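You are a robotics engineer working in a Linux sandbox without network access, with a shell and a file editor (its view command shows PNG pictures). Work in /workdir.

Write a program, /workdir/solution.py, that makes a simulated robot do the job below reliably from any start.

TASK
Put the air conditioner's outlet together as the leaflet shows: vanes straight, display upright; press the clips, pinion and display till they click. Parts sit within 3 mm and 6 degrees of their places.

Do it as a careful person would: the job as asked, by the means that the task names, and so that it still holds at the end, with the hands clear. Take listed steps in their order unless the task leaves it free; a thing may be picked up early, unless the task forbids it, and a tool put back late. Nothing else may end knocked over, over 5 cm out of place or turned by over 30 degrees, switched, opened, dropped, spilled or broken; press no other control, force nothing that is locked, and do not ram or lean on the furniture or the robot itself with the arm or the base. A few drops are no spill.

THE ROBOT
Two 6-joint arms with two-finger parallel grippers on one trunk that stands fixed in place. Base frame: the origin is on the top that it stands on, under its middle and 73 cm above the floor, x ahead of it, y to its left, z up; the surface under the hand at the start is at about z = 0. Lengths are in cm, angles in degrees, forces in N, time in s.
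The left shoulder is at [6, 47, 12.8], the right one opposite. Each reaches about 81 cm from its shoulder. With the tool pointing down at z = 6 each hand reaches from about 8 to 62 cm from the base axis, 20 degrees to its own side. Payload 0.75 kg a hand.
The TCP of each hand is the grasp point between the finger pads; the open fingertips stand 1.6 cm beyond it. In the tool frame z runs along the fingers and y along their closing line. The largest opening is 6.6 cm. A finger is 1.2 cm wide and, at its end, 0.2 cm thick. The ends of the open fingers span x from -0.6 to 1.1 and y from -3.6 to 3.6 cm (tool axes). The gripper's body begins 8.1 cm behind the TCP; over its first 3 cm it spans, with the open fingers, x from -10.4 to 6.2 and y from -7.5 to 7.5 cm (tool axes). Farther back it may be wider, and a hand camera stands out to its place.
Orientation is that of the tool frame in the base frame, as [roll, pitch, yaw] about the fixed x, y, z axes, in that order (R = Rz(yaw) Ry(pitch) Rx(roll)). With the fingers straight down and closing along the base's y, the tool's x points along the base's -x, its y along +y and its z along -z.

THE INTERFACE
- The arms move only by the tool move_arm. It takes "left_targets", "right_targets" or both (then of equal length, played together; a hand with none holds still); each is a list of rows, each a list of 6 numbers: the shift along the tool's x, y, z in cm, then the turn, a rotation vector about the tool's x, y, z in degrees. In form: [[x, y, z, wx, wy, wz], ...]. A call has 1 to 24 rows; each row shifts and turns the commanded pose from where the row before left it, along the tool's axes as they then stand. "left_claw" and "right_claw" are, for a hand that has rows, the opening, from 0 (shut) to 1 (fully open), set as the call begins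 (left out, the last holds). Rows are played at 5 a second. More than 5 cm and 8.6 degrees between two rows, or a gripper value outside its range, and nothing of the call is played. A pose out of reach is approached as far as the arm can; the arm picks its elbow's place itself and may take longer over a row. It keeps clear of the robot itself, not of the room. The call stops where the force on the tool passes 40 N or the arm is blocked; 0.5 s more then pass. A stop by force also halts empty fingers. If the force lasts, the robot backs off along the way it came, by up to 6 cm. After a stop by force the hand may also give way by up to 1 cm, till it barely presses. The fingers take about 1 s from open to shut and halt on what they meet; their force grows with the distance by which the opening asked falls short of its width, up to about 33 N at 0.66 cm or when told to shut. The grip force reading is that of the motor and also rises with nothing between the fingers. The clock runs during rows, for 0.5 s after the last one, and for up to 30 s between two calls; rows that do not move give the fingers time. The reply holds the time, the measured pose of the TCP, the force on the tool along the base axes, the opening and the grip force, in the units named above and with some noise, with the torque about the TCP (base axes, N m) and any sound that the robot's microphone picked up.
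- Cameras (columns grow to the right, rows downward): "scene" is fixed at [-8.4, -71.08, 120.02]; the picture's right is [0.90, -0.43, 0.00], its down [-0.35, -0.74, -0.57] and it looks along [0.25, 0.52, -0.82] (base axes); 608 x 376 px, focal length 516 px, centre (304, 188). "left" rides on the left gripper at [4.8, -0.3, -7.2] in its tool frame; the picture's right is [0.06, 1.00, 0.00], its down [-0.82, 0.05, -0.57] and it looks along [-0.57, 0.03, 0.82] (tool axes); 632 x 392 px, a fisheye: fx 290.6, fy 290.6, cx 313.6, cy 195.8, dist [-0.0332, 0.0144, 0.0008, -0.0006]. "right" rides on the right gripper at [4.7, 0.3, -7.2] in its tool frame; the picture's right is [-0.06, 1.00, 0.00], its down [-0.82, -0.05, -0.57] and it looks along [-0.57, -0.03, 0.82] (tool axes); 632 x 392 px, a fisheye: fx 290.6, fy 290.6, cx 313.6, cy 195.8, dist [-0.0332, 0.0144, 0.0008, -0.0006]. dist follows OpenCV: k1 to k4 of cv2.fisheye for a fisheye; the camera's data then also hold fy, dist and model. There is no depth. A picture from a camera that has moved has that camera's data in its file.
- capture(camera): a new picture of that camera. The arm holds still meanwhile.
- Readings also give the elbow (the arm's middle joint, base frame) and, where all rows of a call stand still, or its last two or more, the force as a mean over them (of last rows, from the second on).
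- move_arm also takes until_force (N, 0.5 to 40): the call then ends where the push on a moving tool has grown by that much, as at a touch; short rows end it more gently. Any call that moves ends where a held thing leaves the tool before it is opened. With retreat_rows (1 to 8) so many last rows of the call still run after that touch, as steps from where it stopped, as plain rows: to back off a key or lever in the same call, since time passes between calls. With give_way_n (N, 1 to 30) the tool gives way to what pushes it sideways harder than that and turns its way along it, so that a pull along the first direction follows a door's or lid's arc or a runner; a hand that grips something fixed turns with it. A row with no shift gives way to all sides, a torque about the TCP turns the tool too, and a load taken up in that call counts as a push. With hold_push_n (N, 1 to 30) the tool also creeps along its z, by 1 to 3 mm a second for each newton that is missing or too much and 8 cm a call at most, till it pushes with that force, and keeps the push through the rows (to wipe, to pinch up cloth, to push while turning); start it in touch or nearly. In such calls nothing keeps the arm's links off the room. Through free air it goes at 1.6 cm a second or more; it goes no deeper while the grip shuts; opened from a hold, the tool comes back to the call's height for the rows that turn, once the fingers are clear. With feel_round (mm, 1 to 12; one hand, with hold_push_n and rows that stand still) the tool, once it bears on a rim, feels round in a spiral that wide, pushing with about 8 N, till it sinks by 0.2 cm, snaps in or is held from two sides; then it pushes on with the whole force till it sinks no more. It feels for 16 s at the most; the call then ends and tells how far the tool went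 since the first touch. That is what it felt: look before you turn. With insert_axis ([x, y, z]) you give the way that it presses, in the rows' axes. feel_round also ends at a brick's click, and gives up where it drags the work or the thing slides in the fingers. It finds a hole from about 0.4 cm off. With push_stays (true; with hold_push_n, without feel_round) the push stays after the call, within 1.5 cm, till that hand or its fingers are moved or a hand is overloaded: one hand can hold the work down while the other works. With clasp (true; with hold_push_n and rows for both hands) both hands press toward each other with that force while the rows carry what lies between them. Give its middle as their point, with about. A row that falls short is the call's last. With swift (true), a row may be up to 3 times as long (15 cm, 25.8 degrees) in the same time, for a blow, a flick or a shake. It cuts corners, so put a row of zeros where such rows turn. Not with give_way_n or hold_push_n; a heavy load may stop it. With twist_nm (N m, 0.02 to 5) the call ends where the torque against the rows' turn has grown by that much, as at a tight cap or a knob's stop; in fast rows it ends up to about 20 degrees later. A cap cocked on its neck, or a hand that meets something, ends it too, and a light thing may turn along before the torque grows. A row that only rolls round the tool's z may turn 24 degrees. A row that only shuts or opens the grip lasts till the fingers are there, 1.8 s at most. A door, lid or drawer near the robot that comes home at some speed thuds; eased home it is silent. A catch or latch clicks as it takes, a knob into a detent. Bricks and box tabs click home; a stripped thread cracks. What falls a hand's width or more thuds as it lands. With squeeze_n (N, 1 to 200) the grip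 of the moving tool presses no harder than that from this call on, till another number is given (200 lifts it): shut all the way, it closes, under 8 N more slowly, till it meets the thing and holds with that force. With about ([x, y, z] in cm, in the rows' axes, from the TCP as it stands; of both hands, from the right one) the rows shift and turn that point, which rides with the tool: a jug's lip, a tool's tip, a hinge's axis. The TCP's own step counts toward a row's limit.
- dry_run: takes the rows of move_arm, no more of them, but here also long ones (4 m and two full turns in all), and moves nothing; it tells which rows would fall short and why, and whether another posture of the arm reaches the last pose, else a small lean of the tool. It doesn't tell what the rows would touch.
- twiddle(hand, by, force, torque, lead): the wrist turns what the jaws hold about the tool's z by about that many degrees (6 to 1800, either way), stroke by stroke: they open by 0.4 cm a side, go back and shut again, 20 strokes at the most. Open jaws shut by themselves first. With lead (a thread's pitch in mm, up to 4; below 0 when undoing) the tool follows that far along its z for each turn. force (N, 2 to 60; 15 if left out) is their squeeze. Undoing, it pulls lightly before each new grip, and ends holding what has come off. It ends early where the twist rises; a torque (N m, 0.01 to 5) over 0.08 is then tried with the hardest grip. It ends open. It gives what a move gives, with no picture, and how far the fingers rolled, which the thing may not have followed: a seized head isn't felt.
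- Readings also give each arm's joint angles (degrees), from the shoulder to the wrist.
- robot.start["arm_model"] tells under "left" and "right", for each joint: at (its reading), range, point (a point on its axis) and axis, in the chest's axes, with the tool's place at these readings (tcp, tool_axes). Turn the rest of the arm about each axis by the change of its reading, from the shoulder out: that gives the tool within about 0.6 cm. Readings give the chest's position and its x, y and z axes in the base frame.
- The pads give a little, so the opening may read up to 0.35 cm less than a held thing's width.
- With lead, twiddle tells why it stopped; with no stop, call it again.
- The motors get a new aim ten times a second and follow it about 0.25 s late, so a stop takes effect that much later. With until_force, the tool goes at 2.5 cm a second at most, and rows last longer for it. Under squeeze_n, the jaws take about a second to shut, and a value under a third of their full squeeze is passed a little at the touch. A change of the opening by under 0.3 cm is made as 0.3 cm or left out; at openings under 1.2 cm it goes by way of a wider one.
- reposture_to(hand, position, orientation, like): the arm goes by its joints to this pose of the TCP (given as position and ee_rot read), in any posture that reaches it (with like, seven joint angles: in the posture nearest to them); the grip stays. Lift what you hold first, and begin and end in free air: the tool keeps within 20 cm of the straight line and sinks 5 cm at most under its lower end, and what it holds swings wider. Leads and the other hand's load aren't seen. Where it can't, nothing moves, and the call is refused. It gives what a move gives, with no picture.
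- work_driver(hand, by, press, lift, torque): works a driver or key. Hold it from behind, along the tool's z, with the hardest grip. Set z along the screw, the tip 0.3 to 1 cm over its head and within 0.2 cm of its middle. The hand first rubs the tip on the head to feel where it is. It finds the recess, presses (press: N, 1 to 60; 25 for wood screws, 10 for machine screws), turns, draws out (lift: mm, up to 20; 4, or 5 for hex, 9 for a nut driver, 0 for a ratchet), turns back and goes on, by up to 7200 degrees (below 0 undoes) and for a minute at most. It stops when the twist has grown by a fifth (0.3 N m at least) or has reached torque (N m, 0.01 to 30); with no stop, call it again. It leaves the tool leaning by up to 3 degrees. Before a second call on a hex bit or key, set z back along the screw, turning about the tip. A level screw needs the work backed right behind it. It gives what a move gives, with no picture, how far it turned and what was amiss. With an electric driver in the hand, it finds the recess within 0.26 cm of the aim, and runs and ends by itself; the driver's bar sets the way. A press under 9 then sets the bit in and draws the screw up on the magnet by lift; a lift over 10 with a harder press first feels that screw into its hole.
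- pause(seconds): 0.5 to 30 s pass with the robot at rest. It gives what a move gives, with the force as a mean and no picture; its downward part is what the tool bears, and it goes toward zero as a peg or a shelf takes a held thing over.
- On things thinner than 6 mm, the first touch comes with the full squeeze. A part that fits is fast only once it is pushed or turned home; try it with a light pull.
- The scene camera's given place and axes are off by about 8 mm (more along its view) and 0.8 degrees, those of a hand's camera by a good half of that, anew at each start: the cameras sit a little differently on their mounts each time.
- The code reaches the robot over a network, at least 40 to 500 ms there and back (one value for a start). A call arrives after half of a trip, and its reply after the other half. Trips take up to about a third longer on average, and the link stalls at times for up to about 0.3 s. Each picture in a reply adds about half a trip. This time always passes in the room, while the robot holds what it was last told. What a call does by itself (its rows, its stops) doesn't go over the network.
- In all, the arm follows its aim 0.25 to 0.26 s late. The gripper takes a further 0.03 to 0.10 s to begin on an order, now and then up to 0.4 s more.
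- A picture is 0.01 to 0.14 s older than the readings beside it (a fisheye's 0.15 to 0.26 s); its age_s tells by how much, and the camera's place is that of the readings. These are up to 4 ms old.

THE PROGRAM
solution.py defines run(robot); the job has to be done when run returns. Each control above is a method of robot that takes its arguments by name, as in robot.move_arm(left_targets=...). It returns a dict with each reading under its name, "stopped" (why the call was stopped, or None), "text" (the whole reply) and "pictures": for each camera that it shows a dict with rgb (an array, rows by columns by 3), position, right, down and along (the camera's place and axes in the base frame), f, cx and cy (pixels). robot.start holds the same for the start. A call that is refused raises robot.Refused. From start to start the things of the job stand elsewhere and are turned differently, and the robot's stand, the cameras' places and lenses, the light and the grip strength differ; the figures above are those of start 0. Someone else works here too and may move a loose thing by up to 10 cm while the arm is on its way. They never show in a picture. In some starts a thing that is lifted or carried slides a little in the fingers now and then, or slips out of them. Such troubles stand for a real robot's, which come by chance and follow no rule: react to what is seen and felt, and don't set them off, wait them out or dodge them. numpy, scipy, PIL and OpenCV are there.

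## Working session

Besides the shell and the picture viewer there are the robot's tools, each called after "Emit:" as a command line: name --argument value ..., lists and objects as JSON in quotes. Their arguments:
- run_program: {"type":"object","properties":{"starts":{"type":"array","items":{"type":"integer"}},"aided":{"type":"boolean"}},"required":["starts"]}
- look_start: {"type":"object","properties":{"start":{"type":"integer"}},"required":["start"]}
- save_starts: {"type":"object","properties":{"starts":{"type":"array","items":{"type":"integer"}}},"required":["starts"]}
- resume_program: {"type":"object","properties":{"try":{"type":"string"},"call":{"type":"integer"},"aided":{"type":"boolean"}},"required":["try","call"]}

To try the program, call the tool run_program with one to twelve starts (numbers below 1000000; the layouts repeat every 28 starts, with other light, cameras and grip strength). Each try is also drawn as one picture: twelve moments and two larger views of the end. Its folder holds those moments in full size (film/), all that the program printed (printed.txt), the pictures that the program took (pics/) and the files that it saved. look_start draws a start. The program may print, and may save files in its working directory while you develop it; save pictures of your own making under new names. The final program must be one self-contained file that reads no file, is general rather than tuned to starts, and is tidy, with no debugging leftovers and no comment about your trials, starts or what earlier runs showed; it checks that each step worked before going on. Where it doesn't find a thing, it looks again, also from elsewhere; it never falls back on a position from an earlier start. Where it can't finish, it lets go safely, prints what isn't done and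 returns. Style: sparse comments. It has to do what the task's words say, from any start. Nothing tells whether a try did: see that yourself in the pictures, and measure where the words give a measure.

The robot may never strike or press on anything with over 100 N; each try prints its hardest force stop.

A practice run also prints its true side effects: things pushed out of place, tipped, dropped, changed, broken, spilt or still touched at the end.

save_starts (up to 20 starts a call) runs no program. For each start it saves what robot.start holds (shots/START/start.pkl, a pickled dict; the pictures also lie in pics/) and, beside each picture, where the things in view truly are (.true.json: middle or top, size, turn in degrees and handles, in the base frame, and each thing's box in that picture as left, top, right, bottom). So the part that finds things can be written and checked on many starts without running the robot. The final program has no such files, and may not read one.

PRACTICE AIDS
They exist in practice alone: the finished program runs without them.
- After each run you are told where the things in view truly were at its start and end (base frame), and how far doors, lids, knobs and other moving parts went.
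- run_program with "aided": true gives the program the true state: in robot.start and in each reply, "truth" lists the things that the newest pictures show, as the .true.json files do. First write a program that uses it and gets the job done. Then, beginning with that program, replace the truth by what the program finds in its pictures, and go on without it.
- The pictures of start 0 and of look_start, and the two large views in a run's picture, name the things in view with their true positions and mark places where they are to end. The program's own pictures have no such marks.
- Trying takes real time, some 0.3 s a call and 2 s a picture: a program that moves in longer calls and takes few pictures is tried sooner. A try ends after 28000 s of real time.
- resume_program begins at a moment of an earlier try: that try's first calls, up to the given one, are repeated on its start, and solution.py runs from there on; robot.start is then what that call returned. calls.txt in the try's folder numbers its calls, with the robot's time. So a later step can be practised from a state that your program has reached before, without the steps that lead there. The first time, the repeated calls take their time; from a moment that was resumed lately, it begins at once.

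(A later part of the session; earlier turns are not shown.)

View /workdir/tmp/m.png

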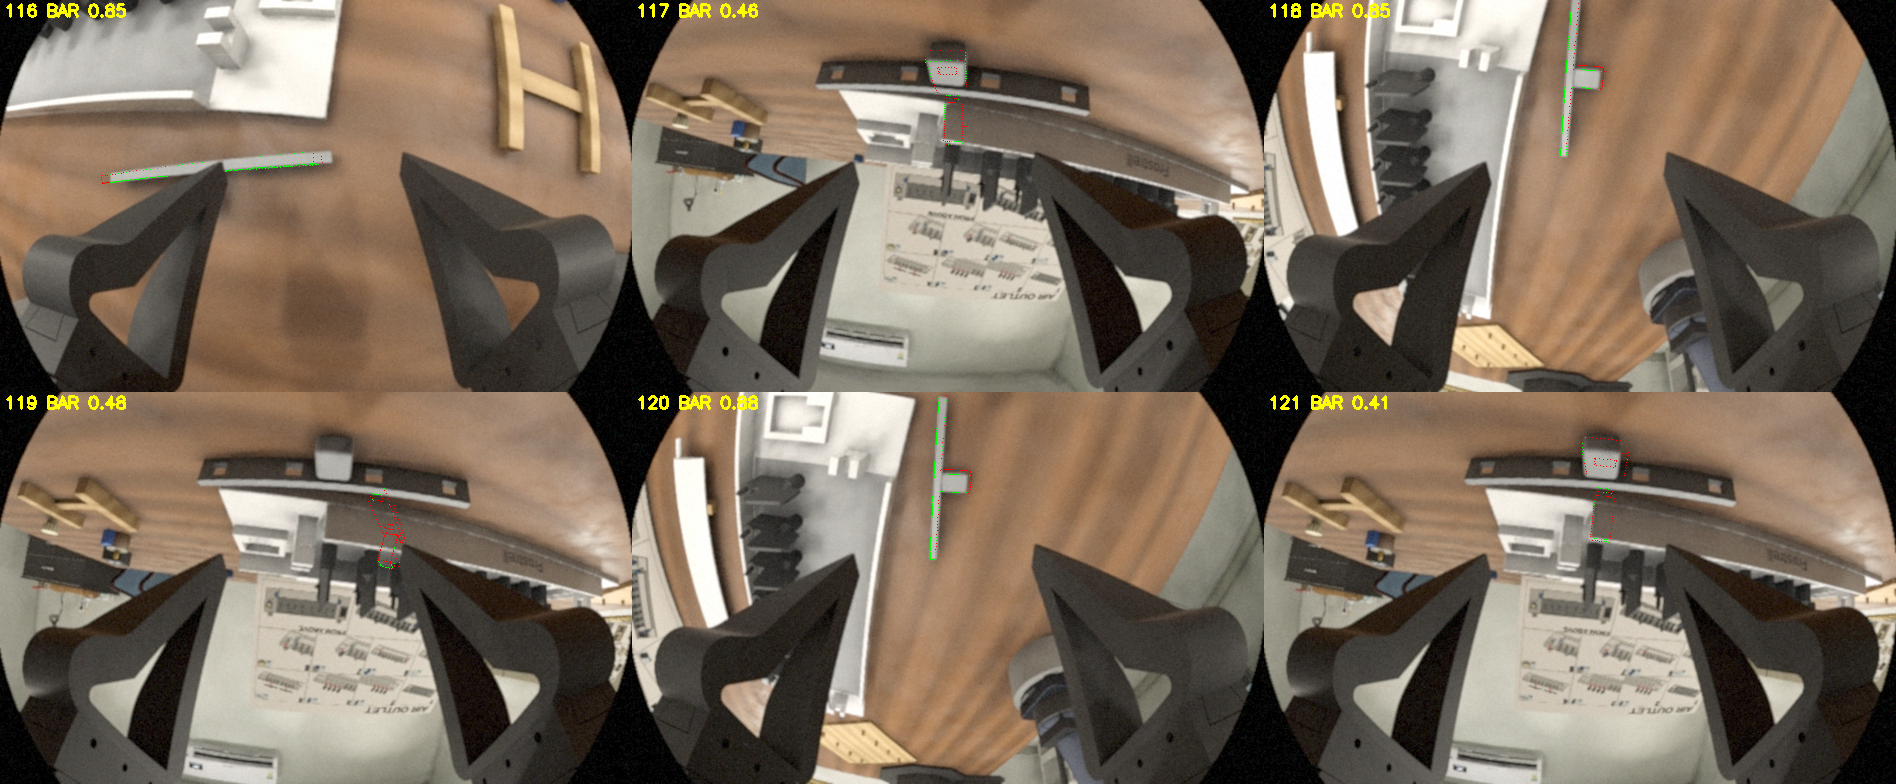

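```bash
cd /workdir && wc -l src/*.py debug.py dev.py && ls runs | tail -5 && cat src/g_scout.py
```

```text
   264 src/a_geometry.py
   201 src/b_parts.py
   224 src/c_vision.py
   241 src/d_find.py
   301 src/e_arm.py
   228 src/f_bench.py
   158 src/g_scout.py
   126 src/h_plan.py
   211 src/i_hands.py
   140 src/j_job.py
    99 debug.py
   138 dev.py
  2331 total
034_start134
034_start136
034_start137
034_start139
034_start140


# ---------------------------------------------------------------- knowing where things are

class Scout(Bench):
    def finder(self, arm, view, *but):
        return Finder(view, np.median(arm.tints, 0), self.housing, self.things(*but)[1:])

    def seat_pose(self, seat):
        return self.housing.pose @ move(seat.at)

    def nearer(self, point):
        return min(self.arms, key=lambda arm: norm(point[:2] - arm.shoulder[:2]))

    def tour(self, origin, swerve=0):
        """Looks over the table, outward from `origin`; yields each arm and view."""
        x, y = GRID[..., 0], GRID[..., 1]
        unseen = (x > -2) & (y < 44)
        while True:
            clear = np.min([b.distance(GRID.reshape(-1, 3) + .1 * Z) for b in (*self.fixtures[:3], self.leaflet)], 0)
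            unseen &= clear.reshape(x.shape) > .5
            gain = cv2.blur(unseen.astype(np.float32), (45, 45)) * unseen
            if gain.max() < .06:
                return
            point = GRID.reshape(-1, 3)[(gain / (25 + norm(GRID - origin, axis=-1)) ** 2).argmax()]
            unseen &= norm(GRID - point, axis=-1) > 5
            arm = self.nearer(point)
            try:
                self.overlook(arm, point, 28, arm.bearing(point) + swerve, 5)
            except Trouble:
                continue
            view = self.look(arm)
            rays = GRID.reshape(-1, 3) - view.eye
            plain = (cast(view.eye, unit(rays), view.covers + self.fixtures[:3])[1] < 0) & (norm(rays, axis=1) < 38)
            plain = plain.reshape(x.shape) & view.inside(view.project(GRID), 6)
            unseen &= cv2.erode(plain.astype(np.uint8), np.ones((7, 7), np.uint8)) == 0
            yield arm, view

    def survey(self):
        """Finds the leaflet, the rests, the tray and every part."""
        def finders():
            return (self.finder(arm, view) for arm, view in views)

        views = list(self.tour(np.array([25, -70, 0])))
        flap, = (p for p in self.parts if p.kind is FLAPS)
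        self.leaflet.pose = AWAY
        self.assign(flap, [s for f in finders() for s in f.search(FLAP, FLAPS.usual, FLAPS.prop, most=2)])
        paper = overhead(finders(), (170, 162, 150), 0)
        paper = np.where(GRID[..., 0] > self.housing.middle[0] + 8, np.minimum(3 * paper + 1.5, 1), 0)
        if flap.pose is not None:
            paper[flap.distance(GRID.reshape(-1, 3) + flap.middle * Z).reshape(paper.shape) < 1] = -1
            self.flap_rest.pose = flat(flap.pose)
        self.leaflet.pose = rectangle(paper, (12, 20.7), range(-20, 21)) @ move(-12.2, 0, 0)
        wood = overhead(finders(), WOOD, .8)
        rest = max((s for f in finders() for s in f.search(BAR_REST, UPRIGHT, most=2)), default=None)
        if rest and rest.merit > .5:
            self.fixtures.append(Body(BAR_REST, rest.pose))
        self.find_tray(rectangle(wood, TRAY_HALF, range(-90, 90, 3)))
        sightings = {kind: [] for kind in (DISPLAYS, MOTORS, PINIONS, CLIPS, BARS)}
        for finder in finders():
            for kind, found in sightings.items():
                found += finder.search(kind.shape, kind.usual, kind.prop)
        for kind, part in product(sightings, self.parts):
            if part.kind is kind:
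                self.assign(part, sightings[kind])

    def stock(self):
        pegs = np.array([(self.tray.pose @ peg)[:3, 3] for peg in TRAY_PEGS])
        return [p for p in self.things() if p.shape is VANE and norm(pegs - p.pose[:3, 3], axis=1).min() < 1]

    def find_tray(self, guess):
        """Finds the tray, and with it the vanes that stand on it, near a guess at its middle."""
        stock, back, arm = self.stock(), inv(self.tray.pose), self.nearer(guess[:3, 3])
        shape = Shape(TRAY.solids + [s.moved(back @ p.pose) for p in stock for s in VANE.solids[:4]], .3)
        for swerve in (0, 50, -50):
            self.overlook(arm, guess[:3, 3], 30, arm.bearing(guess[:3, 3]) + swerve)
            finder = self.finder(arm, self.look(arm), self.tray, *stock)
            middle = rectangle(overhead([finder], WOOD, .8), TRAY_HALF, range(-90, 90, 3))
            best = max(finder.check(shape, T @ turn(Z, a) @ move(-TRAY.centre * X), shift=.5)
                       for a in (0, 90, 180, 270) for T in (guess, middle))
            if best.merit > .45:
                for body in (self.tray, *stock):
                    body.pose = best.pose @ back @ body.pose
                return
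            guess = middle
        raise Trouble('the tray of vanes was not found')

    def follow_tray(self, view):
        group = [self.tray, *self.stock()]
        cov = spread(np.eye(4), [.5, .5, .15], [.7, .7, 2.5])
        D, support, _ = fit(view, group, self.tray.middle, cov, self.things(*group), tries=2)
        if support > .6:
            for body in group:
                body.pose = D @ body.pose
        return support > .6

    def assign(self, part, sightings, least=.5):
        """Takes the best of the sightings for the part. Doubtful ones are looked at from close by."""
        tried = part.misses[2:]
        for sighting in sorted(sightings, reverse=True):
            others = [p.middle for p in self.parts if p.kind is part.kind and p.pose is not None]
            if sighting.merit < .3 or len(tried) > 5:
                break
            if any(norm((sighting.middle - p)[:2]) < .4 * part.shape.radius + .6 for p in others + tried):
                continue
            part.pose = sighting.pose
            if sighting.merit > (.9 if part.kind.prop or part.fallen else .68) or self.inspect(part, least=least):
                return True
            tried.append(sighting.middle)
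            part.pose = None
        return False

    def inspect(self, part, swerve=0, least=.4):
        """Looks at a part from close by; says whether it is there."""
        arm = self.nearer(part.middle)
        yaw = arm.bearing(part.middle)
        if part.kind is FLAPS:
            yaw += wrap(heading(part.pose[:3, 0]) - yaw, 180)
        try:
            self.overlook(arm, part.middle, 16 + .6 * part.shape.radius, yaw + swerve)
        except Trouble:
            return False
        return self.track(arm, self.look(arm), part, .5, least)

    def track(self, arm, view, part, shift=.3, least=.4):
        """Finds the part again in a view, at or near where it was."""
        finder = self.finder(arm, view, part)
        prop = max(part.kind.prop, 5 * part.fallen)
        seated = part.handled and not part.fallen
        best = finder.check(part.shape, part.pose, prop, shift, seated)
        if best.merit < (.75 if part.fallen else .55):
            near = part.middle, 13 + part.shape.radius
            found = finder.hunt(part.kind, *near) if part.handled else finder.search(part.shape, part.kind.usual, prop, *near)
            if part.handled and best.merit < .45:
                found.append(finder.check(part.shape, part.pose, 15, .8, seated))
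            best = max([best, *(s for s in found if s.merit > max(.5, best.merit + .08))])
        if part.fallen:
            best = finder.at_rest(part.shape, best)
        if best.merit > least:
            part.pose = best.pose
        return best.merit > least

    def seek(self, part, seat):
        """Searches the table for a part that is not where it should be. It may also have fallen into its seat."""
        origin = self.housing.middle if part.lost_at is None else part.lost_at
        for swerve, least in ((0, .5), (70, .35)):
            for arm, view in self.tour(origin, swerve):
                finder = self.finder(arm, view)
                seated = finder.check(part.shape, self.seat_pose(seat), 5, .3, True)
                if part.handled and seated.merit > .6 and not part.misses:
                    part.pose, part.fallen = seated.pose, False
                    return
                sightings = finder.search(part.shape, part.kind.usual, part.kind.prop)
                if self.assign(part, sightings + finder.hunt(part.kind), least):
                    part.faint = least < .4
                    return
            part.misses = []
        raise Trouble('a %s was not found' % part.kind.name)
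```

```bash
cd /workdir && cat src/i_hands.py src/j_job.py
```

```text
# ---------------------------------------------------------------- picking up and putting down

class Handler(Planner):
    def room_to_open(self, arm, pose):
        return min(self.room(arm, pose, opening) for opening in {round(w) for w in np.linspace(arm.width, arm.OPEN, 4)})

    def hover(self, arm, T, part):
        """Brings the hand over T, to where the fingers can open without touching anything."""
        self.park(self.arms[arm is self.left])
        for margin in (1, 2.5):
            for rise in np.arange(2, 9, .5):
                above = move(rise * Z) @ T
                for _ in range(3):
                    above = move(max(margin - arm.leeway(above, arm.OPEN), 0) * arm.outward(T)) @ above
                if lowest(hand(above, arm.OPEN)) > part.middle[2] + 1.5 and self.room_to_open(arm, above) > .9:
                    break
            path = self.route(arm, above)
            if path:
                break
        self.follow(arm, path)

    def open_above(self, arm, least=0.0):
        """Rises by `least`, or as far as it takes to open the fingers without touching anything, and opens them."""
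        for rise in least + np.arange(0, 8, .5):
            if self.room_to_open(arm, move(rise * Z) @ arm.pose) > .6:
                break
        if rise:
            arm.rise(rise)
        arm.set_fingers(arm.OPEN)

    def confirm(self, arm, part):
        """Looks for the part under the hand. Says whether it lies as was thought."""
        before, view = part.pose, self.look(arm)
        if part in self.stock() and not self.follow_tray(view) and not part.faint:
            part.faint = True
            self.find_tray(self.tray.pose @ move(TRAY.centre * X))
            return False
        if not self.track(arm, view, part, least=.25 if part.faint else .4):
            part.faint = self.inspect(part, 40) or self.inspect(part, -40)
            if not part.faint:
                part.lose(part.middle)
            return False
        part.pose = min((part.pose @ twin for twin in part.kind.twins), key=lambda T: norm(gap(before, T)[3:]))
        moved = gap(before, part.pose, apply(before, part.shape.centre))
        return norm(moved[:3]) < .8 and norm(moved[3:5]) < 6 and (abs(moved[5]) < 8 or part.kind is PINIONS)

    def pick(self, part, step):
        """Takes hold of a part and lifts it. Returns False if it turned out to lie otherwise than was thought."""
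        arm = step.arm
        self.hover(arm, part.pose @ step.grasp, part)
        if arm.width < arm.OPEN - .3:
            arm.set_fingers(arm.OPEN)
        if not self.confirm(arm, part):
            return False
        goal, others = part.pose @ step.grasp, self.things(part)
        openings = [min(step.width + spare, arm.OPEN) for spare in (1.8, 1.4, 1.0, .75)]
        roomy = [w for w in openings if clearance(hand(goal, w), others) > .35 and arm.leeway(goal, w) > 1]
        arm.set_fingers(max(roomy, default=openings[-1]))
        self.check_descent(arm, goal)
        top = apply(part.pose, part.shape.corners)[:, 2].max()
        clear = move(max(top + .4 - lowest(hand(goal, arm.width)[:1]), .8) * Z) @ goal
        arm.play(arm.line(move(.7 * Z) @ clear, .7))
        arm.steer(clear, step=.35)
        if arm.steer(goal, step=.3, push=4) > .3:
            blame = 20 if arm.barred else 1.5
            arm.rise(3)
            part.miss()
            raise Trouble('the fingers could not get round the ' + part.kind.name, blame)
        arm.relax()
        arm.set_fingers(0)
        part.seat, part.handled, part.faint = None, True, False
        if arm.empty or abs(arm.width + .1 - step.width) > .15 + .2 * step.width:
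            arm.set_fingers(max(openings[-2], arm.width + .6))
            arm.rise(3)
            part.miss()
            raise Trouble('the fingers missed the ' + part.kind.name, 1.5)
        arm.held, arm.grip, arm.support, arm.failures = part, inv(arm.pose) @ part.pose, None, 0
        part.misses, part.fallen = [], False
        arm.grip = move(-apply(arm.grip @ step.grasp, PAD)[1] * Y) @ arm.grip
        lifted = move(2.4 * Z) @ arm.pose
        if part.pose[2, 3] > .5 and part.kind is VANES:
            arm.rise(.3)
            arm.steer(lifted, step=.4)
        else:
            arm.rise(2.4)
        return True

    def match_grip(self, arm):
        """Looks how the part sits in the fingers. Returns how far it had turned, and how well the picture shows it."""
        view, things = self.look(arm), self.things()
        view.covers = hand(arm.pose, arm.width)[:1]
        if arm.empty:
            raise Trouble('the %s has slipped out' % arm.held.kind.name, 0)

        def match(cov, tries, own=0.0):
            D = fit(view, self.load(arm), apply(arm.pose, PAD), cov, things, tries, (6, 4, 2.5))[0]
            return D, Outline(view, self.load(arm, D @ arm.pose), things).support(things, own)

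        if arm.support:
            D, support = match(spread(arm.pose, [.02, .015, .04], [.4, 1, .4]), 0)
        else:
            D, support = match(spread(arm.pose, [.12, .05, .1], [1.5, 3, 1.5]), 2)
        usual = arm.support or .75
        for limit, drop, tilt in ((.87, .3, 8), (.6, .7, 25)):
            if support < limit * usual:
                loose, better = match(spread(flat(arm.pose), [drop / 2, .08, drop], [3, tilt, 3]), 6, .4)
                if better > max(support + .15, .7 * usual):
                    D, support = loose, better
        arm.grip, arm.support = inv(arm.pose) @ D @ arm.pose @ arm.grip, arm.support or support
        return norm(rotvec(D)), support

    def feel_grip(self, arm):
        turned, support = self.match_grip(arm)
        if turned > 9 or support < .33:
            raise Trouble('the %s has slid in the fingers' % arm.held.kind.name, .5)

    def take_stock(self, arm):
        """After a mishap: finds out, over bare table, whether and how the part is still held."""
        part = arm.held
        with suppress(Trouble):
            if not arm.empty:
                self.stand_by(arm)
                arm.support = None
                if self.match_grip(arm)[1] < .45:
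                    return self.shed(arm)
        part.pose = arm.pose @ arm.grip
        if arm.empty:
            arm.held = None
            part.lose(arm.pose[:3, 3])
            self.open_above(arm)

    def let_go(self, arm):
        part = arm.held
        arm.relax()
        part.pose, arm.held = arm.pose @ arm.grip, None
        arm.set_fingers(min(arm.width + 1.1, arm.OPEN))
        top = apply(part.pose, part.shape.corners)[:, 2].max()
        self.open_above(arm, max(top + 2 - lowest(hand(arm.pose, arm.width)[:1]), 2))

    def stand_by(self, arm):
        relief = Relief(self.things(), 1.0)
        for near in (arm.pose[:3, 3], self.rest(arm)[:3, 3] * (1, .6, 0)):
            spot = relief.bare_spot(near, .2)
            with suppress(Trouble):
                return self.travel(arm, move(spot + 7.5 * Z) @ facing(arm.bearing(spot)))

    def shed(self, arm):
        """Lowers what is held till it bears on something, however it sits in the fingers."""
        part = arm.held
        arm.steer(move((1.2 - arm.pose[2, 3]) * Z) @ arm.pose, step=.3, push=3)
        self.let_go(arm)
        part.lose(arm.pose[:3, 3])

    def set_down(self, step):
        arm, part = step.arm, step.arm.held
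        self.travel(arm, move(2.5 * Z) @ step.end @ inv(arm.grip))
        self.check_descent(arm, step.end @ inv(arm.grip))
        self.feel_grip(arm)
        sunk = lowest([Body(part.shape, step.place.pose)]) - lowest([Body(part.shape, step.end)])
        goal = move(sunk * Z) @ step.end @ inv(arm.grip)
        arm.play(arm.line(move(1.2 * Z) @ goal, .5))
        arm.steer(move(.5 * Z) @ goal, step=.35)
        arm.steer(move(-.4 * Z) @ goal, push=2.5)
        self.let_go(arm)
        part.pose = step.place.pose

    def insert(self, step):
        """Lowers the held part onto what guides it. Where it bears on a rim, it is tried a little to the side."""
        arm, part, kind = step.arm, step.arm.held, step.arm.held.kind
        heard, aside = arm.clicks, 0

        def over(height):
            return move(aside + height * Z) @ step.end @ inv(arm.grip)

        def height():
            return -gap(arm.pose, over(0), apply(arm.pose, foot))[2]

        self.travel(arm, over(kind.entry + 2.6))
        self.check_descent(arm, over(0))
        self.feel_grip(arm)
        arm.play(arm.line(over(kind.entry + 1.4), .5))
        part.offered = step.final
        for attempt in range(3 if kind in (FLAPS, PINIONS) else 6):
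            foot, aside = arm.grip[:3, 3], apply(turn(Z, 137.5 * attempt), X) * .075 * attempt ** .5
            arm.steer(over(kind.entry + .8), foot, .3)
            self.feel_grip(arm)
            arm.steer(over(kind.entry + .15), foot, .15)
            arm.steer(over(kind.entry - .45), foot, .15, push=5)
            if kind is PINIONS and height() >= kind.entry - .17:
                arm.feel_round()
            if height() < kind.entry - .17:
                if kind is FLAPS:  # a push would slide it along its bearings
                    arm.steer(over(.07), foot, .15, push=4)
                else:
                    arm.steer(over(-.15), foot, .25, .3, push=4)
                if kind.clicks and step.final:
                    arm.press(30, over(-.35), heard)
                    part.clicked = arm.clicks > heard
                elif height() > .2:
                    arm.steer(over(-.15), foot, .15, .3, push=9)
                if part.clicked if kind.clicks and step.final else height() < .25:
                    self.let_go(arm)
                    part.pose = step.end if part.clicked else part.pose
                    return
                if height() < .25:
                    arm.rise(kind.entry + 1.6 - height())
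                    raise Trouble('the %s did not click' % kind.name, 2)
            arm.rise(kind.entry + 1.6 - height())
        raise Trouble('the %s would not go in' % kind.name, 10 if kind is FLAPS else 4)


# ---------------------------------------------------------------- the job

class Fitter(Handler):
    def error(self, part, seat):
        """The motion from a seat to where the part is."""
        ends = [self.seat_pose(seat) @ twin for twin in part.kind.twins]
        v = min((gap(end, part.pose, apply(end, part.shape.centre)) for end in ends), key=lambda v: norm(v[3:]))
        return v * (1, 1, 1, 1, 1, part.kind is not PINIONS)

    def in_place(self, part, seat):
        if part.pose is None:
            return False
        v = self.error(part, seat)
        return norm(v[:2]) < .22 and abs(v[2]) < .35 and norm(v[3:5]) < 4.5 and abs(v[5]) < 4

    def occupant(self, seat):
        return next((p for p in self.parts if p.seat is seat), None)

    def choose(self, seat):
        free = [p for p in self.parts if p.kind is seat.kind and p.seat is None]
        place = self.seat_pose(seat)[:3, 3]
        return min(free, key=lambda p: 1e3 if p.pose is None else norm(p.middle - place) - 20 * p.middle[2] * (p.kind is BARS))

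    def advance(self, part, seat, aside=False):
        """Takes the part one step toward its seat. Returns the step if it was carried out."""
        holder = next((arm for arm in self.arms if arm.held), None)
        if part.pose is None:
            self.seek(part, seat)
        elif part.kind is FLAPS and not holder:
            if self.inspect(part) and not part.handled:
                self.flap_rest.pose = flat(part.pose)
        regrip = holder.failures > 1 if holder else part.kind is DISPLAYS and part.pose[2, 2] < .7
        step = self.plan(part, seat, aside or regrip)
        if step is None:
            if holder:
                self.stand_by(holder)
                self.shed(holder)
            elif self.inspect(part, 50 * (len(part.misses) % 3 - 1)):
                part.miss()
            else:
                part.lose(part.middle)
            return None
        arm, stage = step.arm, part.pose
        try:
            if not arm.held:
                if not self.pick(part, step):
                    return None
                self.feel_grip(arm)
            stage = step.end
            (self.insert if step.place.guided else self.set_down)(step)
            if not part.clicked:
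                self.confirm(arm, part)
            return step
        except Trouble as trouble:
            print(trouble)
            self.mishaps.append((arm, stage @ step.grasp, trouble.blame))
            if arm.held:
                arm.failures += 1 <= trouble.blame <= 10
                self.take_stock(arm)

    def mount(self, seat):
        part = self.choose(seat)
        for _ in range(20):
            step = self.advance(part, seat)
            if step and step.final:
                if part.clicked if part.kind.clicks else self.in_place(part, seat):
                    part.seat = seat
                    return
                self.mishaps.append((step.arm, step.end @ step.grasp, 1))
            if part.kind is BARS and part.offered and part.pose is not None:
                self.set_aside(part)
                self.secure([s for s in VANE_SEATS if s.at[1] * seat.at[1] > 0])
            part.offered = False
        raise Trouble('the %s could not be put in' % seat.name)

    def set_aside(self, part):
        seat = next(seat for seat in SEATS if seat.kind is part.kind)
        if not any(self.advance(part, seat, True) for _ in range(8)):
            raise Trouble('a %s could not be moved out of the way' % part.kind.name)

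    def review(self, seats):
        """Looks at mounted parts again. Those that are off lose their seats."""
        middle = np.mean([self.seat_pose(seat)[:3, 3] for seat in seats], 0)
        arm = self.nearer(middle)
        self.overlook(arm, middle, 21)
        view = self.look(arm)
        for part in filter(None, map(self.occupant, seats)):
            if not (part.clicked or self.track(arm, view, part, least=.3) and self.in_place(part, part.seat)):
                if not any(self.inspect(part, swerve, .3) and self.in_place(part, part.seat) for swerve in (30, -30)):
                    part.seat = None

    def secure(self, seats):
        """Mounts what is missing of these seats, till a last look finds all in place."""
        for _ in range(4):
            for seat in seats:
                if not self.occupant(seat):
                    self.mount(seat)
            self.review(seats)
            if all(map(self.occupant, seats)):
                return
        raise Trouble('some parts would not stay in place')

    def prepare(self):
        for arm in self.arms:
            self.calibrate(arm)
        self.settle_frame()
        self.survey()
        for part in self.things():
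            if part in self.parts and (abs(apply(inv(self.housing.pose), part.middle)[:2]) < (7, 21)).all():
                self.set_aside(part)

    def assemble(self):
        for group in (SEATS[:4], SEATS[7:3:-1], SEATS[8:9], SEATS[9:10], SEATS[10:11]):
            self.secure(group)
        for seat in SEATS[11:]:
            self.mount(seat)
        for group in (SEATS[8:9], SEATS[9:10]):
            self.secure(group)

    def withdraw(self):
        for arm in self.arms:
            if arm.held:
                self.stand_by(arm)
                self.shed(arm)
            with suppress(Trouble):
                self.park(arm)


def run(robot):
    fitter = Fitter(robot)
    try:
        fitter.prepare()
        fitter.assemble()
    except Exception as trouble:
        print('Stopped:', trouble)
    fitter.withdraw()
    missing = [seat.name for seat in SEATS if not fitter.occupant(seat)]
    print('Not done: ' + ', '.join(missing) if missing else 'The outlet is put together.')
```

```bash
cd /workdir && cat src/h_plan.py src/d_find.py
```

```text
# ---------------------------------------------------------------- planning the way from the table to the seat

class Relief:
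    """The heights of some bodies over the table, each grown by a margin."""

    CELL, CORNER, SIZE = .2, np.array([-20, -75]), np.array([500, 750])

    def __init__(self, bodies, margin):
        self.heights = np.full(self.SIZE, margin, np.float32)
        for body in bodies:
            for solid in body.shape.solids:
                corners = apply(body.pose, solid.corners)
                (i0, j0), (i1, j1) = self.cells(corners.min(0) - margin), self.cells(corners.max(0) + margin) + 1
                x, y = ((np.arange(a, b) + .5) * self.CELL + c for a, b, c in zip((i0, j0), (i1, j1), self.CORNER))
                n = solid.normals @ body.pose[:3, :3].T
                offsets = solid.offsets + n @ body.pose[:3, 3] + margin
                up = np.where(abs(n[:, 2]) < 1e-4, 1e-4, n[:, 2])
                z = (offsets - n[:, 0] * x[:, None, None] - n[:, 1] * y[:, None]) / up
                top, patch = z[..., up > 0].min(-1), self.heights[i0:i1, j0:j1]
                patch[:] = np.where(top > z[..., up < 0].max(-1), np.maximum(patch, top), patch)

    def cells(self, points):
        return np.clip(((points[..., :2] - self.CORNER) / self.CELL).astype(int), 0, self.SIZE - 1)

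    def under(self, points):
        cells = self.cells(points)
        return self.heights[cells[..., 0], cells[..., 1]]

    def cleared(self, points):
        return (points[..., 2] > self.under(points)).all(-1)

    def bare_spot(self, near, pull):
        """A roomy place on the table, drawn toward a point."""
        bare = (self.under(GRID) < 1.5) & (abs(GRID - (27, 0, 0)) < (23, 40, 1)).all(-1)
        room = np.minimum(cv2.distanceTransform(bare.astype(np.uint8), cv2.DIST_L2, 5) / 2, 6)
        return GRID.reshape(-1, 3)[(room - pull * norm(GRID - near, axis=-1)).argmax()]


FINGER_PROBES = Shape(fingers_shape(.02).solids, .45).points
PALM_PROBES = Shape(PALM.solids, 1.2).points
Place = namedtuple('Place', 'pose guided cost')
Step = namedtuple('Step', 'arm grasp width place end final')


class Planner(Scout):
    def efforts(self, kind, pose, reliefs, spare, chosen=True):
        """What it costs each arm to hold a part at `pose` with each grasp, the fingers `spare` wider."""
        grasps, (tight, loose, wide) = kind.grasps, reliefs
        T = pose @ grasps.poses
        lean, askew = np.degrees(np.arccos(np.clip(-T[:, 2, 2], -1, 1))), np.degrees(np.arcsin(np.minimum(abs(T[:, 2, 1]), 1)))
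        efforts, openings = np.full((2, len(T)), np.inf), np.minimum(grasps.widths + spare, Arm.OPEN)
        i = np.flatnonzero(np.isfinite(grasps.costs) & (lean < 68) & (askew < 28) & chosen)
        if len(i):
            efforts[:, i] = [arm.strain(T[i], openings[i]) for arm in self.arms]
            efforts[:, i] += grasps.costs[i] + (lean[i] / 30) ** 2 + askew[i] / 10
            i = i[np.isfinite(efforts[:, i]).any(0)]
            turns, places = T[i, :3, :3].transpose(0, 2, 1), T[i, None, :3, 3]
            fingers, shut = (opened(FINGER_PROBES, widths[i]) @ turns + places for widths in (openings, grasps.widths))
            palm = PALM_PROBES @ turns + places
            free = tight.cleared(fingers) & tight.cleared(shut) & wide.cleared(palm)
            efforts[:, i] += np.where(free, 2.0 * ~loose.cleared(fingers + .4 * Z) + 1.0 * ~wide.cleared(palm - .7 * Z), np.inf)
        for arm, failed, blame in self.mishaps:
            alike = (norm(T[:, :3, 3] - failed[:3, 3], axis=1) < 2.5) & ((T[:, :3, :3] * failed[:3, :3]).sum((1, 2)) > 2.9)
            efforts[self.arms.index(arm)] += blame * alike
        return efforts

    def places(self, part, relief):
        """Where the part can be put down on its way."""
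        found = []
        if part.kind is VANES:
            pegs = [self.tray.pose @ peg for peg in TRAY_PEGS] + [self.seat_pose(seat) for seat in VANE_SEATS]
            others = [p.pose[:3, 3] for p in self.things(part) if p.shape is VANE]
            found = [Place(T, True, 0) for T in pegs if all(norm(T[:3, 3] - p) > 2 for p in others)]
        if part.kind is FLAPS:
            found = [Place(self.flap_rest.pose @ move(0, 0, 1.45), False, 0)]
        spots = {tuple(relief.bare_spot((x, y, 0), pull))
                 for x, y, pull in ((12, 0, .6), (40, 0, .6), (13, -9, .4), (13, 9, .4), (30, -28, .3), (16, 24, .3))}
        stances, odds = part.shape.stances
        stances = stances[(stances[:, 2, 2] > .95) | (odds > .6 * odds.max()) | (stances[:, 2, :3] @ part.pose[2, :3] > .95)]
        if part.kind is PINIONS:
            stances = [np.eye(4)] + [move(0, 0, 1.07) @ turn(Y, 90) @ twin for twin in PINIONS.twins[::2] if part.pose[2, 2] < -.5]
        for stance, spot, yaw in product(stances, spots, range(0, 360, 20)):
            pose = move(spot) @ turn(Z, yaw) @ stance
            if (relief.under(apply(pose, part.shape.points[::7])) < 1.5).all():
                found.append(Place(pose, False, 8 * (part.kind is VANES and stance[2, 2] > .95)))
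        return found

    def plan(self, part, seat, aside=False):
        """The first step of the cheapest way to bring a part to its seat; with `aside`, one that leads elsewhere."""
        kind, grasps, others = part.kind, part.kind.grasps, self.things(part)
        reliefs = [Relief(others, margin) for margin in (.12, .5, 1.0)]
        lean = np.degrees(np.arccos(np.clip(-grasps.poses[:, 2, 2], -1, 1)))
        places = [Place(self.seat_pose(seat) @ twin, True, 0) for twin in kind.twins]
        seats = len(places)
        puts = [self.efforts(kind, p.pose, reliefs, .5, grasps.fitting) + lean / 6 for p in places]
        first = self.efforts(kind, part.pose, reliefs, 1.0)
        if part.fallen:
            first = np.minimum(first, 30 + self.efforts(kind, part.pose, [Relief(others, .03), *reliefs[1:]], .7))
        for a, arm in enumerate(self.arms):
            if arm.held is part:
                unlike = (np.linalg.norm((arm.grip @ grasps.poses - np.eye(4)) * (3, 3, 3, 1), axis=(1, 2)))
                first[:] = np.inf
                first[a, np.where(np.isfinite(grasps.costs), unlike, np.inf).argmin()] = 0
        takes, slips = [], {}
        if aside or (first + np.min(puts, 0)).min() > 8:
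            places += [p for p in self.places(part, reliefs[2]) if not p.guided or
                       min(norm(p.pose[:3, 3] - T[:3, 3]) for T in (part.pose, places[0].pose)) > 1.5]
        for n, place in list(enumerate(places))[seats:]:
            takes.append(self.efforts(kind, place.pose, reliefs, 1.0))
            tips = np.arange(-kind.slop // 5, kind.slop // 5 + 1)
            put = np.array([np.roll(takes[-1].reshape(-1, len(PITCHES)), -k, 1).reshape(2, -1) + .3 * k * k for k in tips])
            slips[n] = tips[put.argmin(0)]
            puts.append(put.min(0) + place.cost + place.guided * np.where(grasps.fitting, lean / 6, 6))
        puts, left = np.array(puts), np.r_[np.zeros(seats), np.full(len(takes), np.inf)]
        for _ in range(4 if takes else 0):
            left[seats:] = 7 + (np.array(takes) + (puts + left[:, None, None]).min(0)).min((1, 2))
        left[:seats] += 1e3 * aside
        total = first + puts + left[:, None, None]
        n, a, g = np.unravel_index(total.argmin(), total.shape)
        if total[n, a, g] > 500:
            return None
        tipped = g if n < seats else g - g % len(PITCHES) + (g + slips[n][a, g]) % len(PITCHES)
        end = places[n].pose @ grasps.poses[tipped] @ inv(grasps.poses[g])
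        return Step(self.arms[a], grasps.poses[g], grasps.widths[g], places[n], end, n < seats)


# ---------------------------------------------------------------- finding things by colour

def tones(rgb):
    """Redness, blueness and brightness, on a log scale."""
    c = np.log(np.asarray(rgb, np.float32) + 6)
    return np.stack([c[..., 0] - c[..., 1], c[..., 2] - c[..., 1], c[..., 1]], -1)


def likeness(seen, expected):
    hue = np.sqrt(dot(expected[..., :2], expected))
    off = seen - expected
    along = dot(off[..., :2], expected) / (hue + .05)
    loose = .055 + .08 * hue + .1 * np.clip(4 - expected[..., 2], 0, 1)
    d = (off[..., 0] ** 2 + off[..., 1] ** 2 - .75 * along ** 2) / loose ** 2 + (off[..., 2] / .3) ** 2
    return 1 / (1 + (d / 6) ** 2)


GRID = np.stack(np.meshgrid(np.arange(-6, 66, .5), np.arange(-57, 54, .5), [0]), -1)[:, :, 0]


def rectangle(field, half, yaws):
    """The pose of the rectangle that best covers the positive part of a field over the table."""
    n = int(norm(half) + 4)
    spots = np.stack(np.meshgrid(*[np.arange(-n, n + .1, .5)] * 2, [0]), -1)[:, :, 0]
    best = []
    for yaw in yaws:
        outside = (abs(spots @ turn(Z, yaw)[:3, :2]) - half).max(-1)
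        kernel = np.where(outside < 0, 1, -1.0 * (outside < 2.5))
        score = cv2.filter2D(field.astype(np.float32), -1, kernel, borderType=cv2.BORDER_CONSTANT)
        best.append((score.max(), move(GRID.reshape(-1, 3)[score.argmax()]) @ turn(Z, yaw)))
    return max(best, key=lambda b: b[0])[1]


def overhead(finders, colour, height):
    """Over the table: 1 where the pictures show this colour, -1 where they show bare table."""
    total, count = 0, .01
    for finder in finders:
        pixels = finder.view.project(GRID + height * Z)
        seen = finder.view.sample(pixels, finder.maps)
        weight = finder.view.sample(pixels, finder.weight) * finder.view.inside(pixels)
        total = total + weight * (likeness(seen[..., :3], tones(colour)) * (1 - seen[..., 3]) - seen[..., 3])
        count = count + weight
    return total / count


class Finder:
    """Looks in one view for things that stand out from the table, the tray and the housing."""

    def __init__(self, view, tint, housing, known):
        self.view, self.known, self.rng = view, [housing, *known], np.random.default_rng(0)
        self.pixels = np.stack(np.meshgrid(*[np.arange(0., n, 2) for n in view.size]), -1)
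        rays = view.rays(self.pixels.reshape(-1, 2))
        depth, which, colour = cast(view.eye, rays, self.known + view.covers)
        spot = (view.eye + rays * depth[:, None]).reshape(*self.pixels.shape[:2], 3)
        which, shade = which.reshape(spot.shape[:2]), tones(colour)[:, 2].reshape(spot.shape[:2])
        seen = tones(view.image) - tint
        coarse = seen[::2, ::2]
        near = view.inside(self.pixels, 4) & (norm(spot - view.eye, axis=-1) < 55) & \
            (spot[..., :2] > GRID[0, 0, :2] - 2).all(-1) & (spot[..., :2] < GRID[-1, -1, :2] + 2).all(-1)
        table = near & (which < 0) & (coarse[..., 0] - coarse[..., 1] > .2)
        floor = near & (which == 0) & (abs(shade - tones(FLOOR)[2]) < .001)
        levels = np.r_[coarse[table, 2] - tones(TABLE)[2], coarse[floor, 2] - tones(FLOOR)[2], 0]
        seen[..., 2] -= np.median(levels)

        def full(mask):
            return cv2.resize(mask.astype(np.float32), tuple(view.size), interpolation=cv2.INTER_NEAREST)

        def shrunk(mask, n):
            return cv2.erode(mask.astype(np.uint8), np.ones((n, n), np.uint8)) > 0

        red, blue, bright = np.moveaxis(seen - (0, 0, tones(TABLE)[2]), -1, 0)
        d = (np.minimum(red - blue - .3 + .25 * np.clip(bright, 0, .5), 0) / .06) ** 2 + (np.minimum(red + blue + .03, 0) / .04) ** 2 \
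            + (np.maximum(bright - .35, 0) / .15) ** 2 + (np.minimum(bright + .6, 0) / .2) ** 2
        usual = 1 / (1 + (d / 4) ** 2)
        if floor.sum() > 50:
            level = np.where(floor, coarse[..., 2], np.median(coarse[floor, 2]))
            level = full(cv2.medianBlur(np.clip(level * 40, 0, 255).astype(np.uint8), 25)) / 40
            d = ((seen[..., 2] - level) / .1) ** 2 + (norm(seen[..., :2] - tones(FLOOR)[:2], axis=-1) / .08) ** 2
            usual = np.where(full(floor) > 0, 1 / (1 + (d / 4) ** 2), usual)
        tray = near & np.isin(which, [k for k, body in enumerate(self.known) if body.shape is TRAY])
        deck = near & (which == 0) & (abs(spot[..., 2] - DECK) < .005)
        white = np.dstack([seen[..., :2], np.minimum(seen[..., 2] + .4, tones(WHITE)[2])])
        usual = np.select([full(tray) > 0, full(deck) > 0], [likeness(seen, tones(WOOD)), likeness(white, tones(WHITE))], usual)
        self.open = shrunk(near & (which < 0), 3) | shrunk(floor | deck, 3) | shrunk(tray, 3)
        self.ground = np.where(floor | deck | tray, spot[..., 2], 0)
        self.maps = np.dstack([seen, usual]).astype(np.float32)
        self.weight = full(self.open)

    def score(self, shape, poses, most=120):
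        """For each pose, the share of the shape's outline that is filled with its colours, less that which is not."""
        points, normals, colours, areas = (a[:most] for a in shape.skin)
        turns = poses[:, :3, :3].transpose(0, 2, 1)
        points, normals = points @ turns + poses[:, None, :3, 3], normals @ turns
        look = self.view.eye - points
        shown = np.maximum(dot(look, normals), 0) * areas / dot(look, look) ** 1.5
        pixels = self.view.project(points)
        seen = self.view.sample(pixels, self.maps)
        like = likeness(seen[..., :3], tones(shaded(colours, normals[..., 2])))
        gain = ((like * (2 - seen[..., 3]) - 1) * shown * self.view.sample(pixels, self.weight)).sum(1)
        return gain / shown.sum(1) ** .5 / shown.sum(1).mean() ** .5

    def patches(self, shape, around, reach):
        """Groups of pixels that have the shape's colours and are unlike their surroundings."""
        coarse = self.maps[::2, ::2]
        _, _, colours, areas = shape.skin
        kinds = [c for c in np.unique(colours, axis=0) if areas[(colours == c).all(1)].sum() > .1 * areas.sum()]
        like = np.max([likeness(coarse[..., :3], tones(shaded(c, np.array(up)))) for c in kinds for up in (0, 1)], 0)
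        mask = (like * (1 - coarse[..., 3]) > .5) & self.open
        if around is not None:
            mask &= norm(self.view.on_plane(self.pixels, around[2]) - around, axis=-1) < reach
        count, labels = cv2.connectedComponents(cv2.dilate(mask.astype(np.uint8), np.ones((2, 2), np.uint8)))
        sizes = np.bincount(labels[mask], minlength=count)
        return [np.argwhere(mask & (labels == k)) for k in np.argsort(-sizes)[:10] if sizes[k] >= 6]

    def guesses(self, shape, stance, patch, n, prop):
        rng = self.rng
        poses = nudges(np.c_[np.zeros((n, 5)), rng.uniform(-180, 180, n)], 0 * X) @ stance
        if prop:
            lean = np.c_[np.zeros((n, 3)), rng.normal(0, prop, (n, 2)), np.zeros(n)] * (rng.random((n, 1)) < .5)
            poses = nudges(lean, 0 * X) @ poses
        row, column = patch[rng.integers(len(patch), size=n)].T
        poses[:, 2, 3] = self.ground[row, column] - (poses[:, 2, :3] @ shape.corners.T).min(1)
        points = (poses[:, :3, :3] @ shape.skin[0][rng.integers(len(shape.skin[0]), size=n), :, None])[..., 0]
        poses[:, :2, 3] = (self.view.on_plane(self.pixels[row, column], points[:, 2] + poses[:, 2, 3]) - points)[:, :2]
        return poses

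    def climb(self, shape, poses, prop):
        size = np.array([.3, .3, .03 * prop, .3 * prop, .3 * prop, 25 / (1 + shape.radius)]) * (1 + shape.radius / 8)
        for scale in (1.5, 1, .7, .45, .3):
            poses = np.repeat(poses, 100 // len(poses), 0)
            v = self.rng.normal(size=(len(poses), 6)) * size * scale
            v[::10] = 0
            poses = nudges(v, poses[:, :3, :3] @ shape.centre + poses[:, :3, 3]) @ poses
            poses[:, 2, 3] -= np.minimum((poses[:, 2, :3] @ shape.corners.T).min(1) + poses[:, 2, 3], 0)
            scores = self.score(shape, poses)
            poses = poses[np.argsort(-scores)[:5]]
        return poses[0]

    def tally(self, body):
        """How well a body's colours match the picture's, and how much of it is in sight."""
        corners = self.view.project(apply(body.pose, body.shape.corners))
        (u0, v0), (u1, v1) = corners.min(0), corners.max(0)
        pixels = np.stack(np.meshgrid(np.linspace(u0, u1, 45), np.linspace(v0, v1, 45)), -1).reshape(-1, 2)
        rays = self.view.rays(pixels)
        _, which, colour = cast(self.view.eye, rays, [body])
        pixels, rays, colour = pixels[which == 0], rays[which == 0], colour[which == 0]
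        shown = self.view.inside(pixels) & (cast(self.view.eye, rays, [body, *self.known, *self.view.covers])[1] == 0)
        if shown.sum() < 10:
            return 0.0, 0.0
        return likeness(self.view.sample(pixels[shown], self.maps)[:, :3], tones(colour[shown])).mean(), shown.mean()

    def bluest(self, poses, points):
        """The pose that lays a part's blue mark on the bluest pixels, or else one that turns its top away."""
        seen = self.view.sample(self.view.project(np.array([apply(pose, points) for pose in poses])), self.maps)
        away = [pose[:3, 2] @ unit(self.view.eye - apply(pose, points[0])) < .25 for pose in poses]
        return poses[np.where(away, .15, np.clip(seen[..., 1] - seen[..., 0], 0, .6).mean(1)).argmax()]

    def by_its_ends(self, pose):
        """Slides a flap along its length to where its ends show best. Returns its support and its pose."""
        steps, found = np.arange(-1, 1, .07), [(0, 0)]
        for anchor in range(-6, 7, 2):
            lines = Outline(self.view, [Body(FLAP_ENDS, pose @ move(anchor * Y))], self.known)
            if len(lines) > 20:
                scores = lines.agreement(np.array([move(y * pose[:3, 1]) for y in steps]))
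                found.append((scores.max() - .01 * abs(anchor), anchor + steps[scores.argmax()]))
        pose = pose @ move(max(found)[1] * Y)
        D, support, _ = fit(self.view, [Body(FLAP, pose)], pose[:3, 3], spread(pose, .1, .5), self.known, spans=(4, 2.5))
        ends = Outline(self.view, [Body(FLAP_ENDS, D @ pose)], self.known)
        return support * min(ends.support() * min(len(ends) / 40, 1) / .7, 1), D @ pose

    def search(self, shape, stances, prop=0, around=None, reach=0, most=3):
        """Sightings of a shape that lies in any of these stances, the best first."""
        def start(patch, stance):
            n = np.clip(4 * len(patch), 150, 800) * (1 + bool(prop)) / len(stances) ** .5
            poses = self.guesses(shape, stance, patch, int(n), prop)
            scores = self.score(shape, poses, 70)
            return scores.max(), poses[np.argsort(-scores)[:10]]

        starts = [sorted((start(patch, stance) for stance in stances), key=lambda s: -s[0])
                  for patch in self.patches(shape, around, reach)]
        found = []
        for ranked in sorted(starts, key=lambda r: -r[0][0])[:most]:
            for _, poses in ranked[:6]:
                pose = self.climb(shape, poses, prop)
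                if self.score(shape, pose[None], 400)[0] > .03:
                    found.append(self.check(shape, pose, prop))
                    if found[-1].merit > .25:
                        found[-1] = max(found[-1], self.check(shape, turn(Z, 180, found[-1].middle) @ found[-1].pose, prop))
        return sorted(found, reverse=True)

    def hunt(self, kind, around=None, reach=0):
        """Sightings of a part that may lie any way up, or lean on something."""
        return [s for prop in (0, 8) for s in self.search(kind.shape, kind.any_way, prop, around, reach, 2)]

    def check(self, shape, pose, prop=0, shift=.25, seated=False):
        """Fits a shape near a pose, and says how well the picture bears it out."""
        def fitted(pose):
            D, support, _ = fit(self.view, [Body(shape, pose)], apply(pose, shape.centre), cov, self.known, 1 + 3 * (shift > .6), (4, 2.5))
            return support, D @ pose

        cov = spread(np.eye(4), [shift, shift, .1 + .05 * prop], [1 + .2 * prop, 1 + .2 * prop, 2 + 15 / shape.radius])
        support, pose = fitted(pose)
        if shape is FLAP:
            support, pose = max((.4 * support, pose), self.by_its_ends(pose), key=lambda r: r[0])
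        if shape is BAR and not seated:  # any long edge bears out its sides
            support = min(support, Outline(self.view, [Body(BAR_RUNGS, pose)], self.known).support(self.known, .5) + .1)
        if shape is DISPLAY and pose[2, 2] > .5:
            pose = self.bluest([pose, pose @ HALF_TURN[0]], DISPLAY_MARK)
        if shape is MOTOR and abs(pose[2, 2]) > .5:
            turned = self.bluest([pose @ turn(Z, a) for a in range(0, 360, 5)], MOTOR_MARK)
            if norm(gap(pose, turned)[3:]) > 8:
                support, pose = max((support - .1, pose), fitted(turned), key=lambda r: r[0])
        body = Body(shape, pose)
        match, shown = self.tally(body)
        sunk = 0 if seated else min(lowest([body]), clearance([body], self.known[:1]), clearance([body], self.known[1:]) + .4)
        return Sighting(body, support * match * min(1, shown / .6) * np.clip(1.6 + 2 * sunk, .5, 1), shown)

    def at_rest(self, shape, sighting):
        """A fallen part, moved along the line of sight onto what is under it. It lies flat unless it is seen to lean."""
        def grounded(pose):
            ray = (self.view.eye - middle) / (self.view.eye - middle)[2]
            poses = [move((rise - lowest([Body(shape, pose)])) * ray) @ pose for rise in np.arange(0, 5, .1)]
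            return next((T for T in poses if clearance([Body(shape, T)], self.known) > -.08), pose)

        pose, middle, ups = sighting.pose, sighting.middle, shape.stances[0][:, 2, :3]
        level = move(middle) @ swivel(pose[:3, :3] @ ups[(ups @ pose[2, :3]).argmax()], Z) @ move(-middle) @ pose
        options = (self.check(shape, grounded(level)), .1), (self.check(shape, grounded(pose), 3), .05), (sighting, 0)
        best = max(options, key=lambda option: option[0].merit + option[1])[0]
        if shape is DISPLAY:
            best.pose = self.bluest([best.pose @ turn(a, 180, shape.centre) for a in (0 * X, X, Y, Z)], DISPLAY_MARK)
        return best


class Sighting:
    def __init__(self, body, merit, shown):
        self.pose, self.middle, self.merit, self.shown = body.pose, body.middle, merit, shown

    def __lt__(self, other):
        return self.merit < other.merit
```

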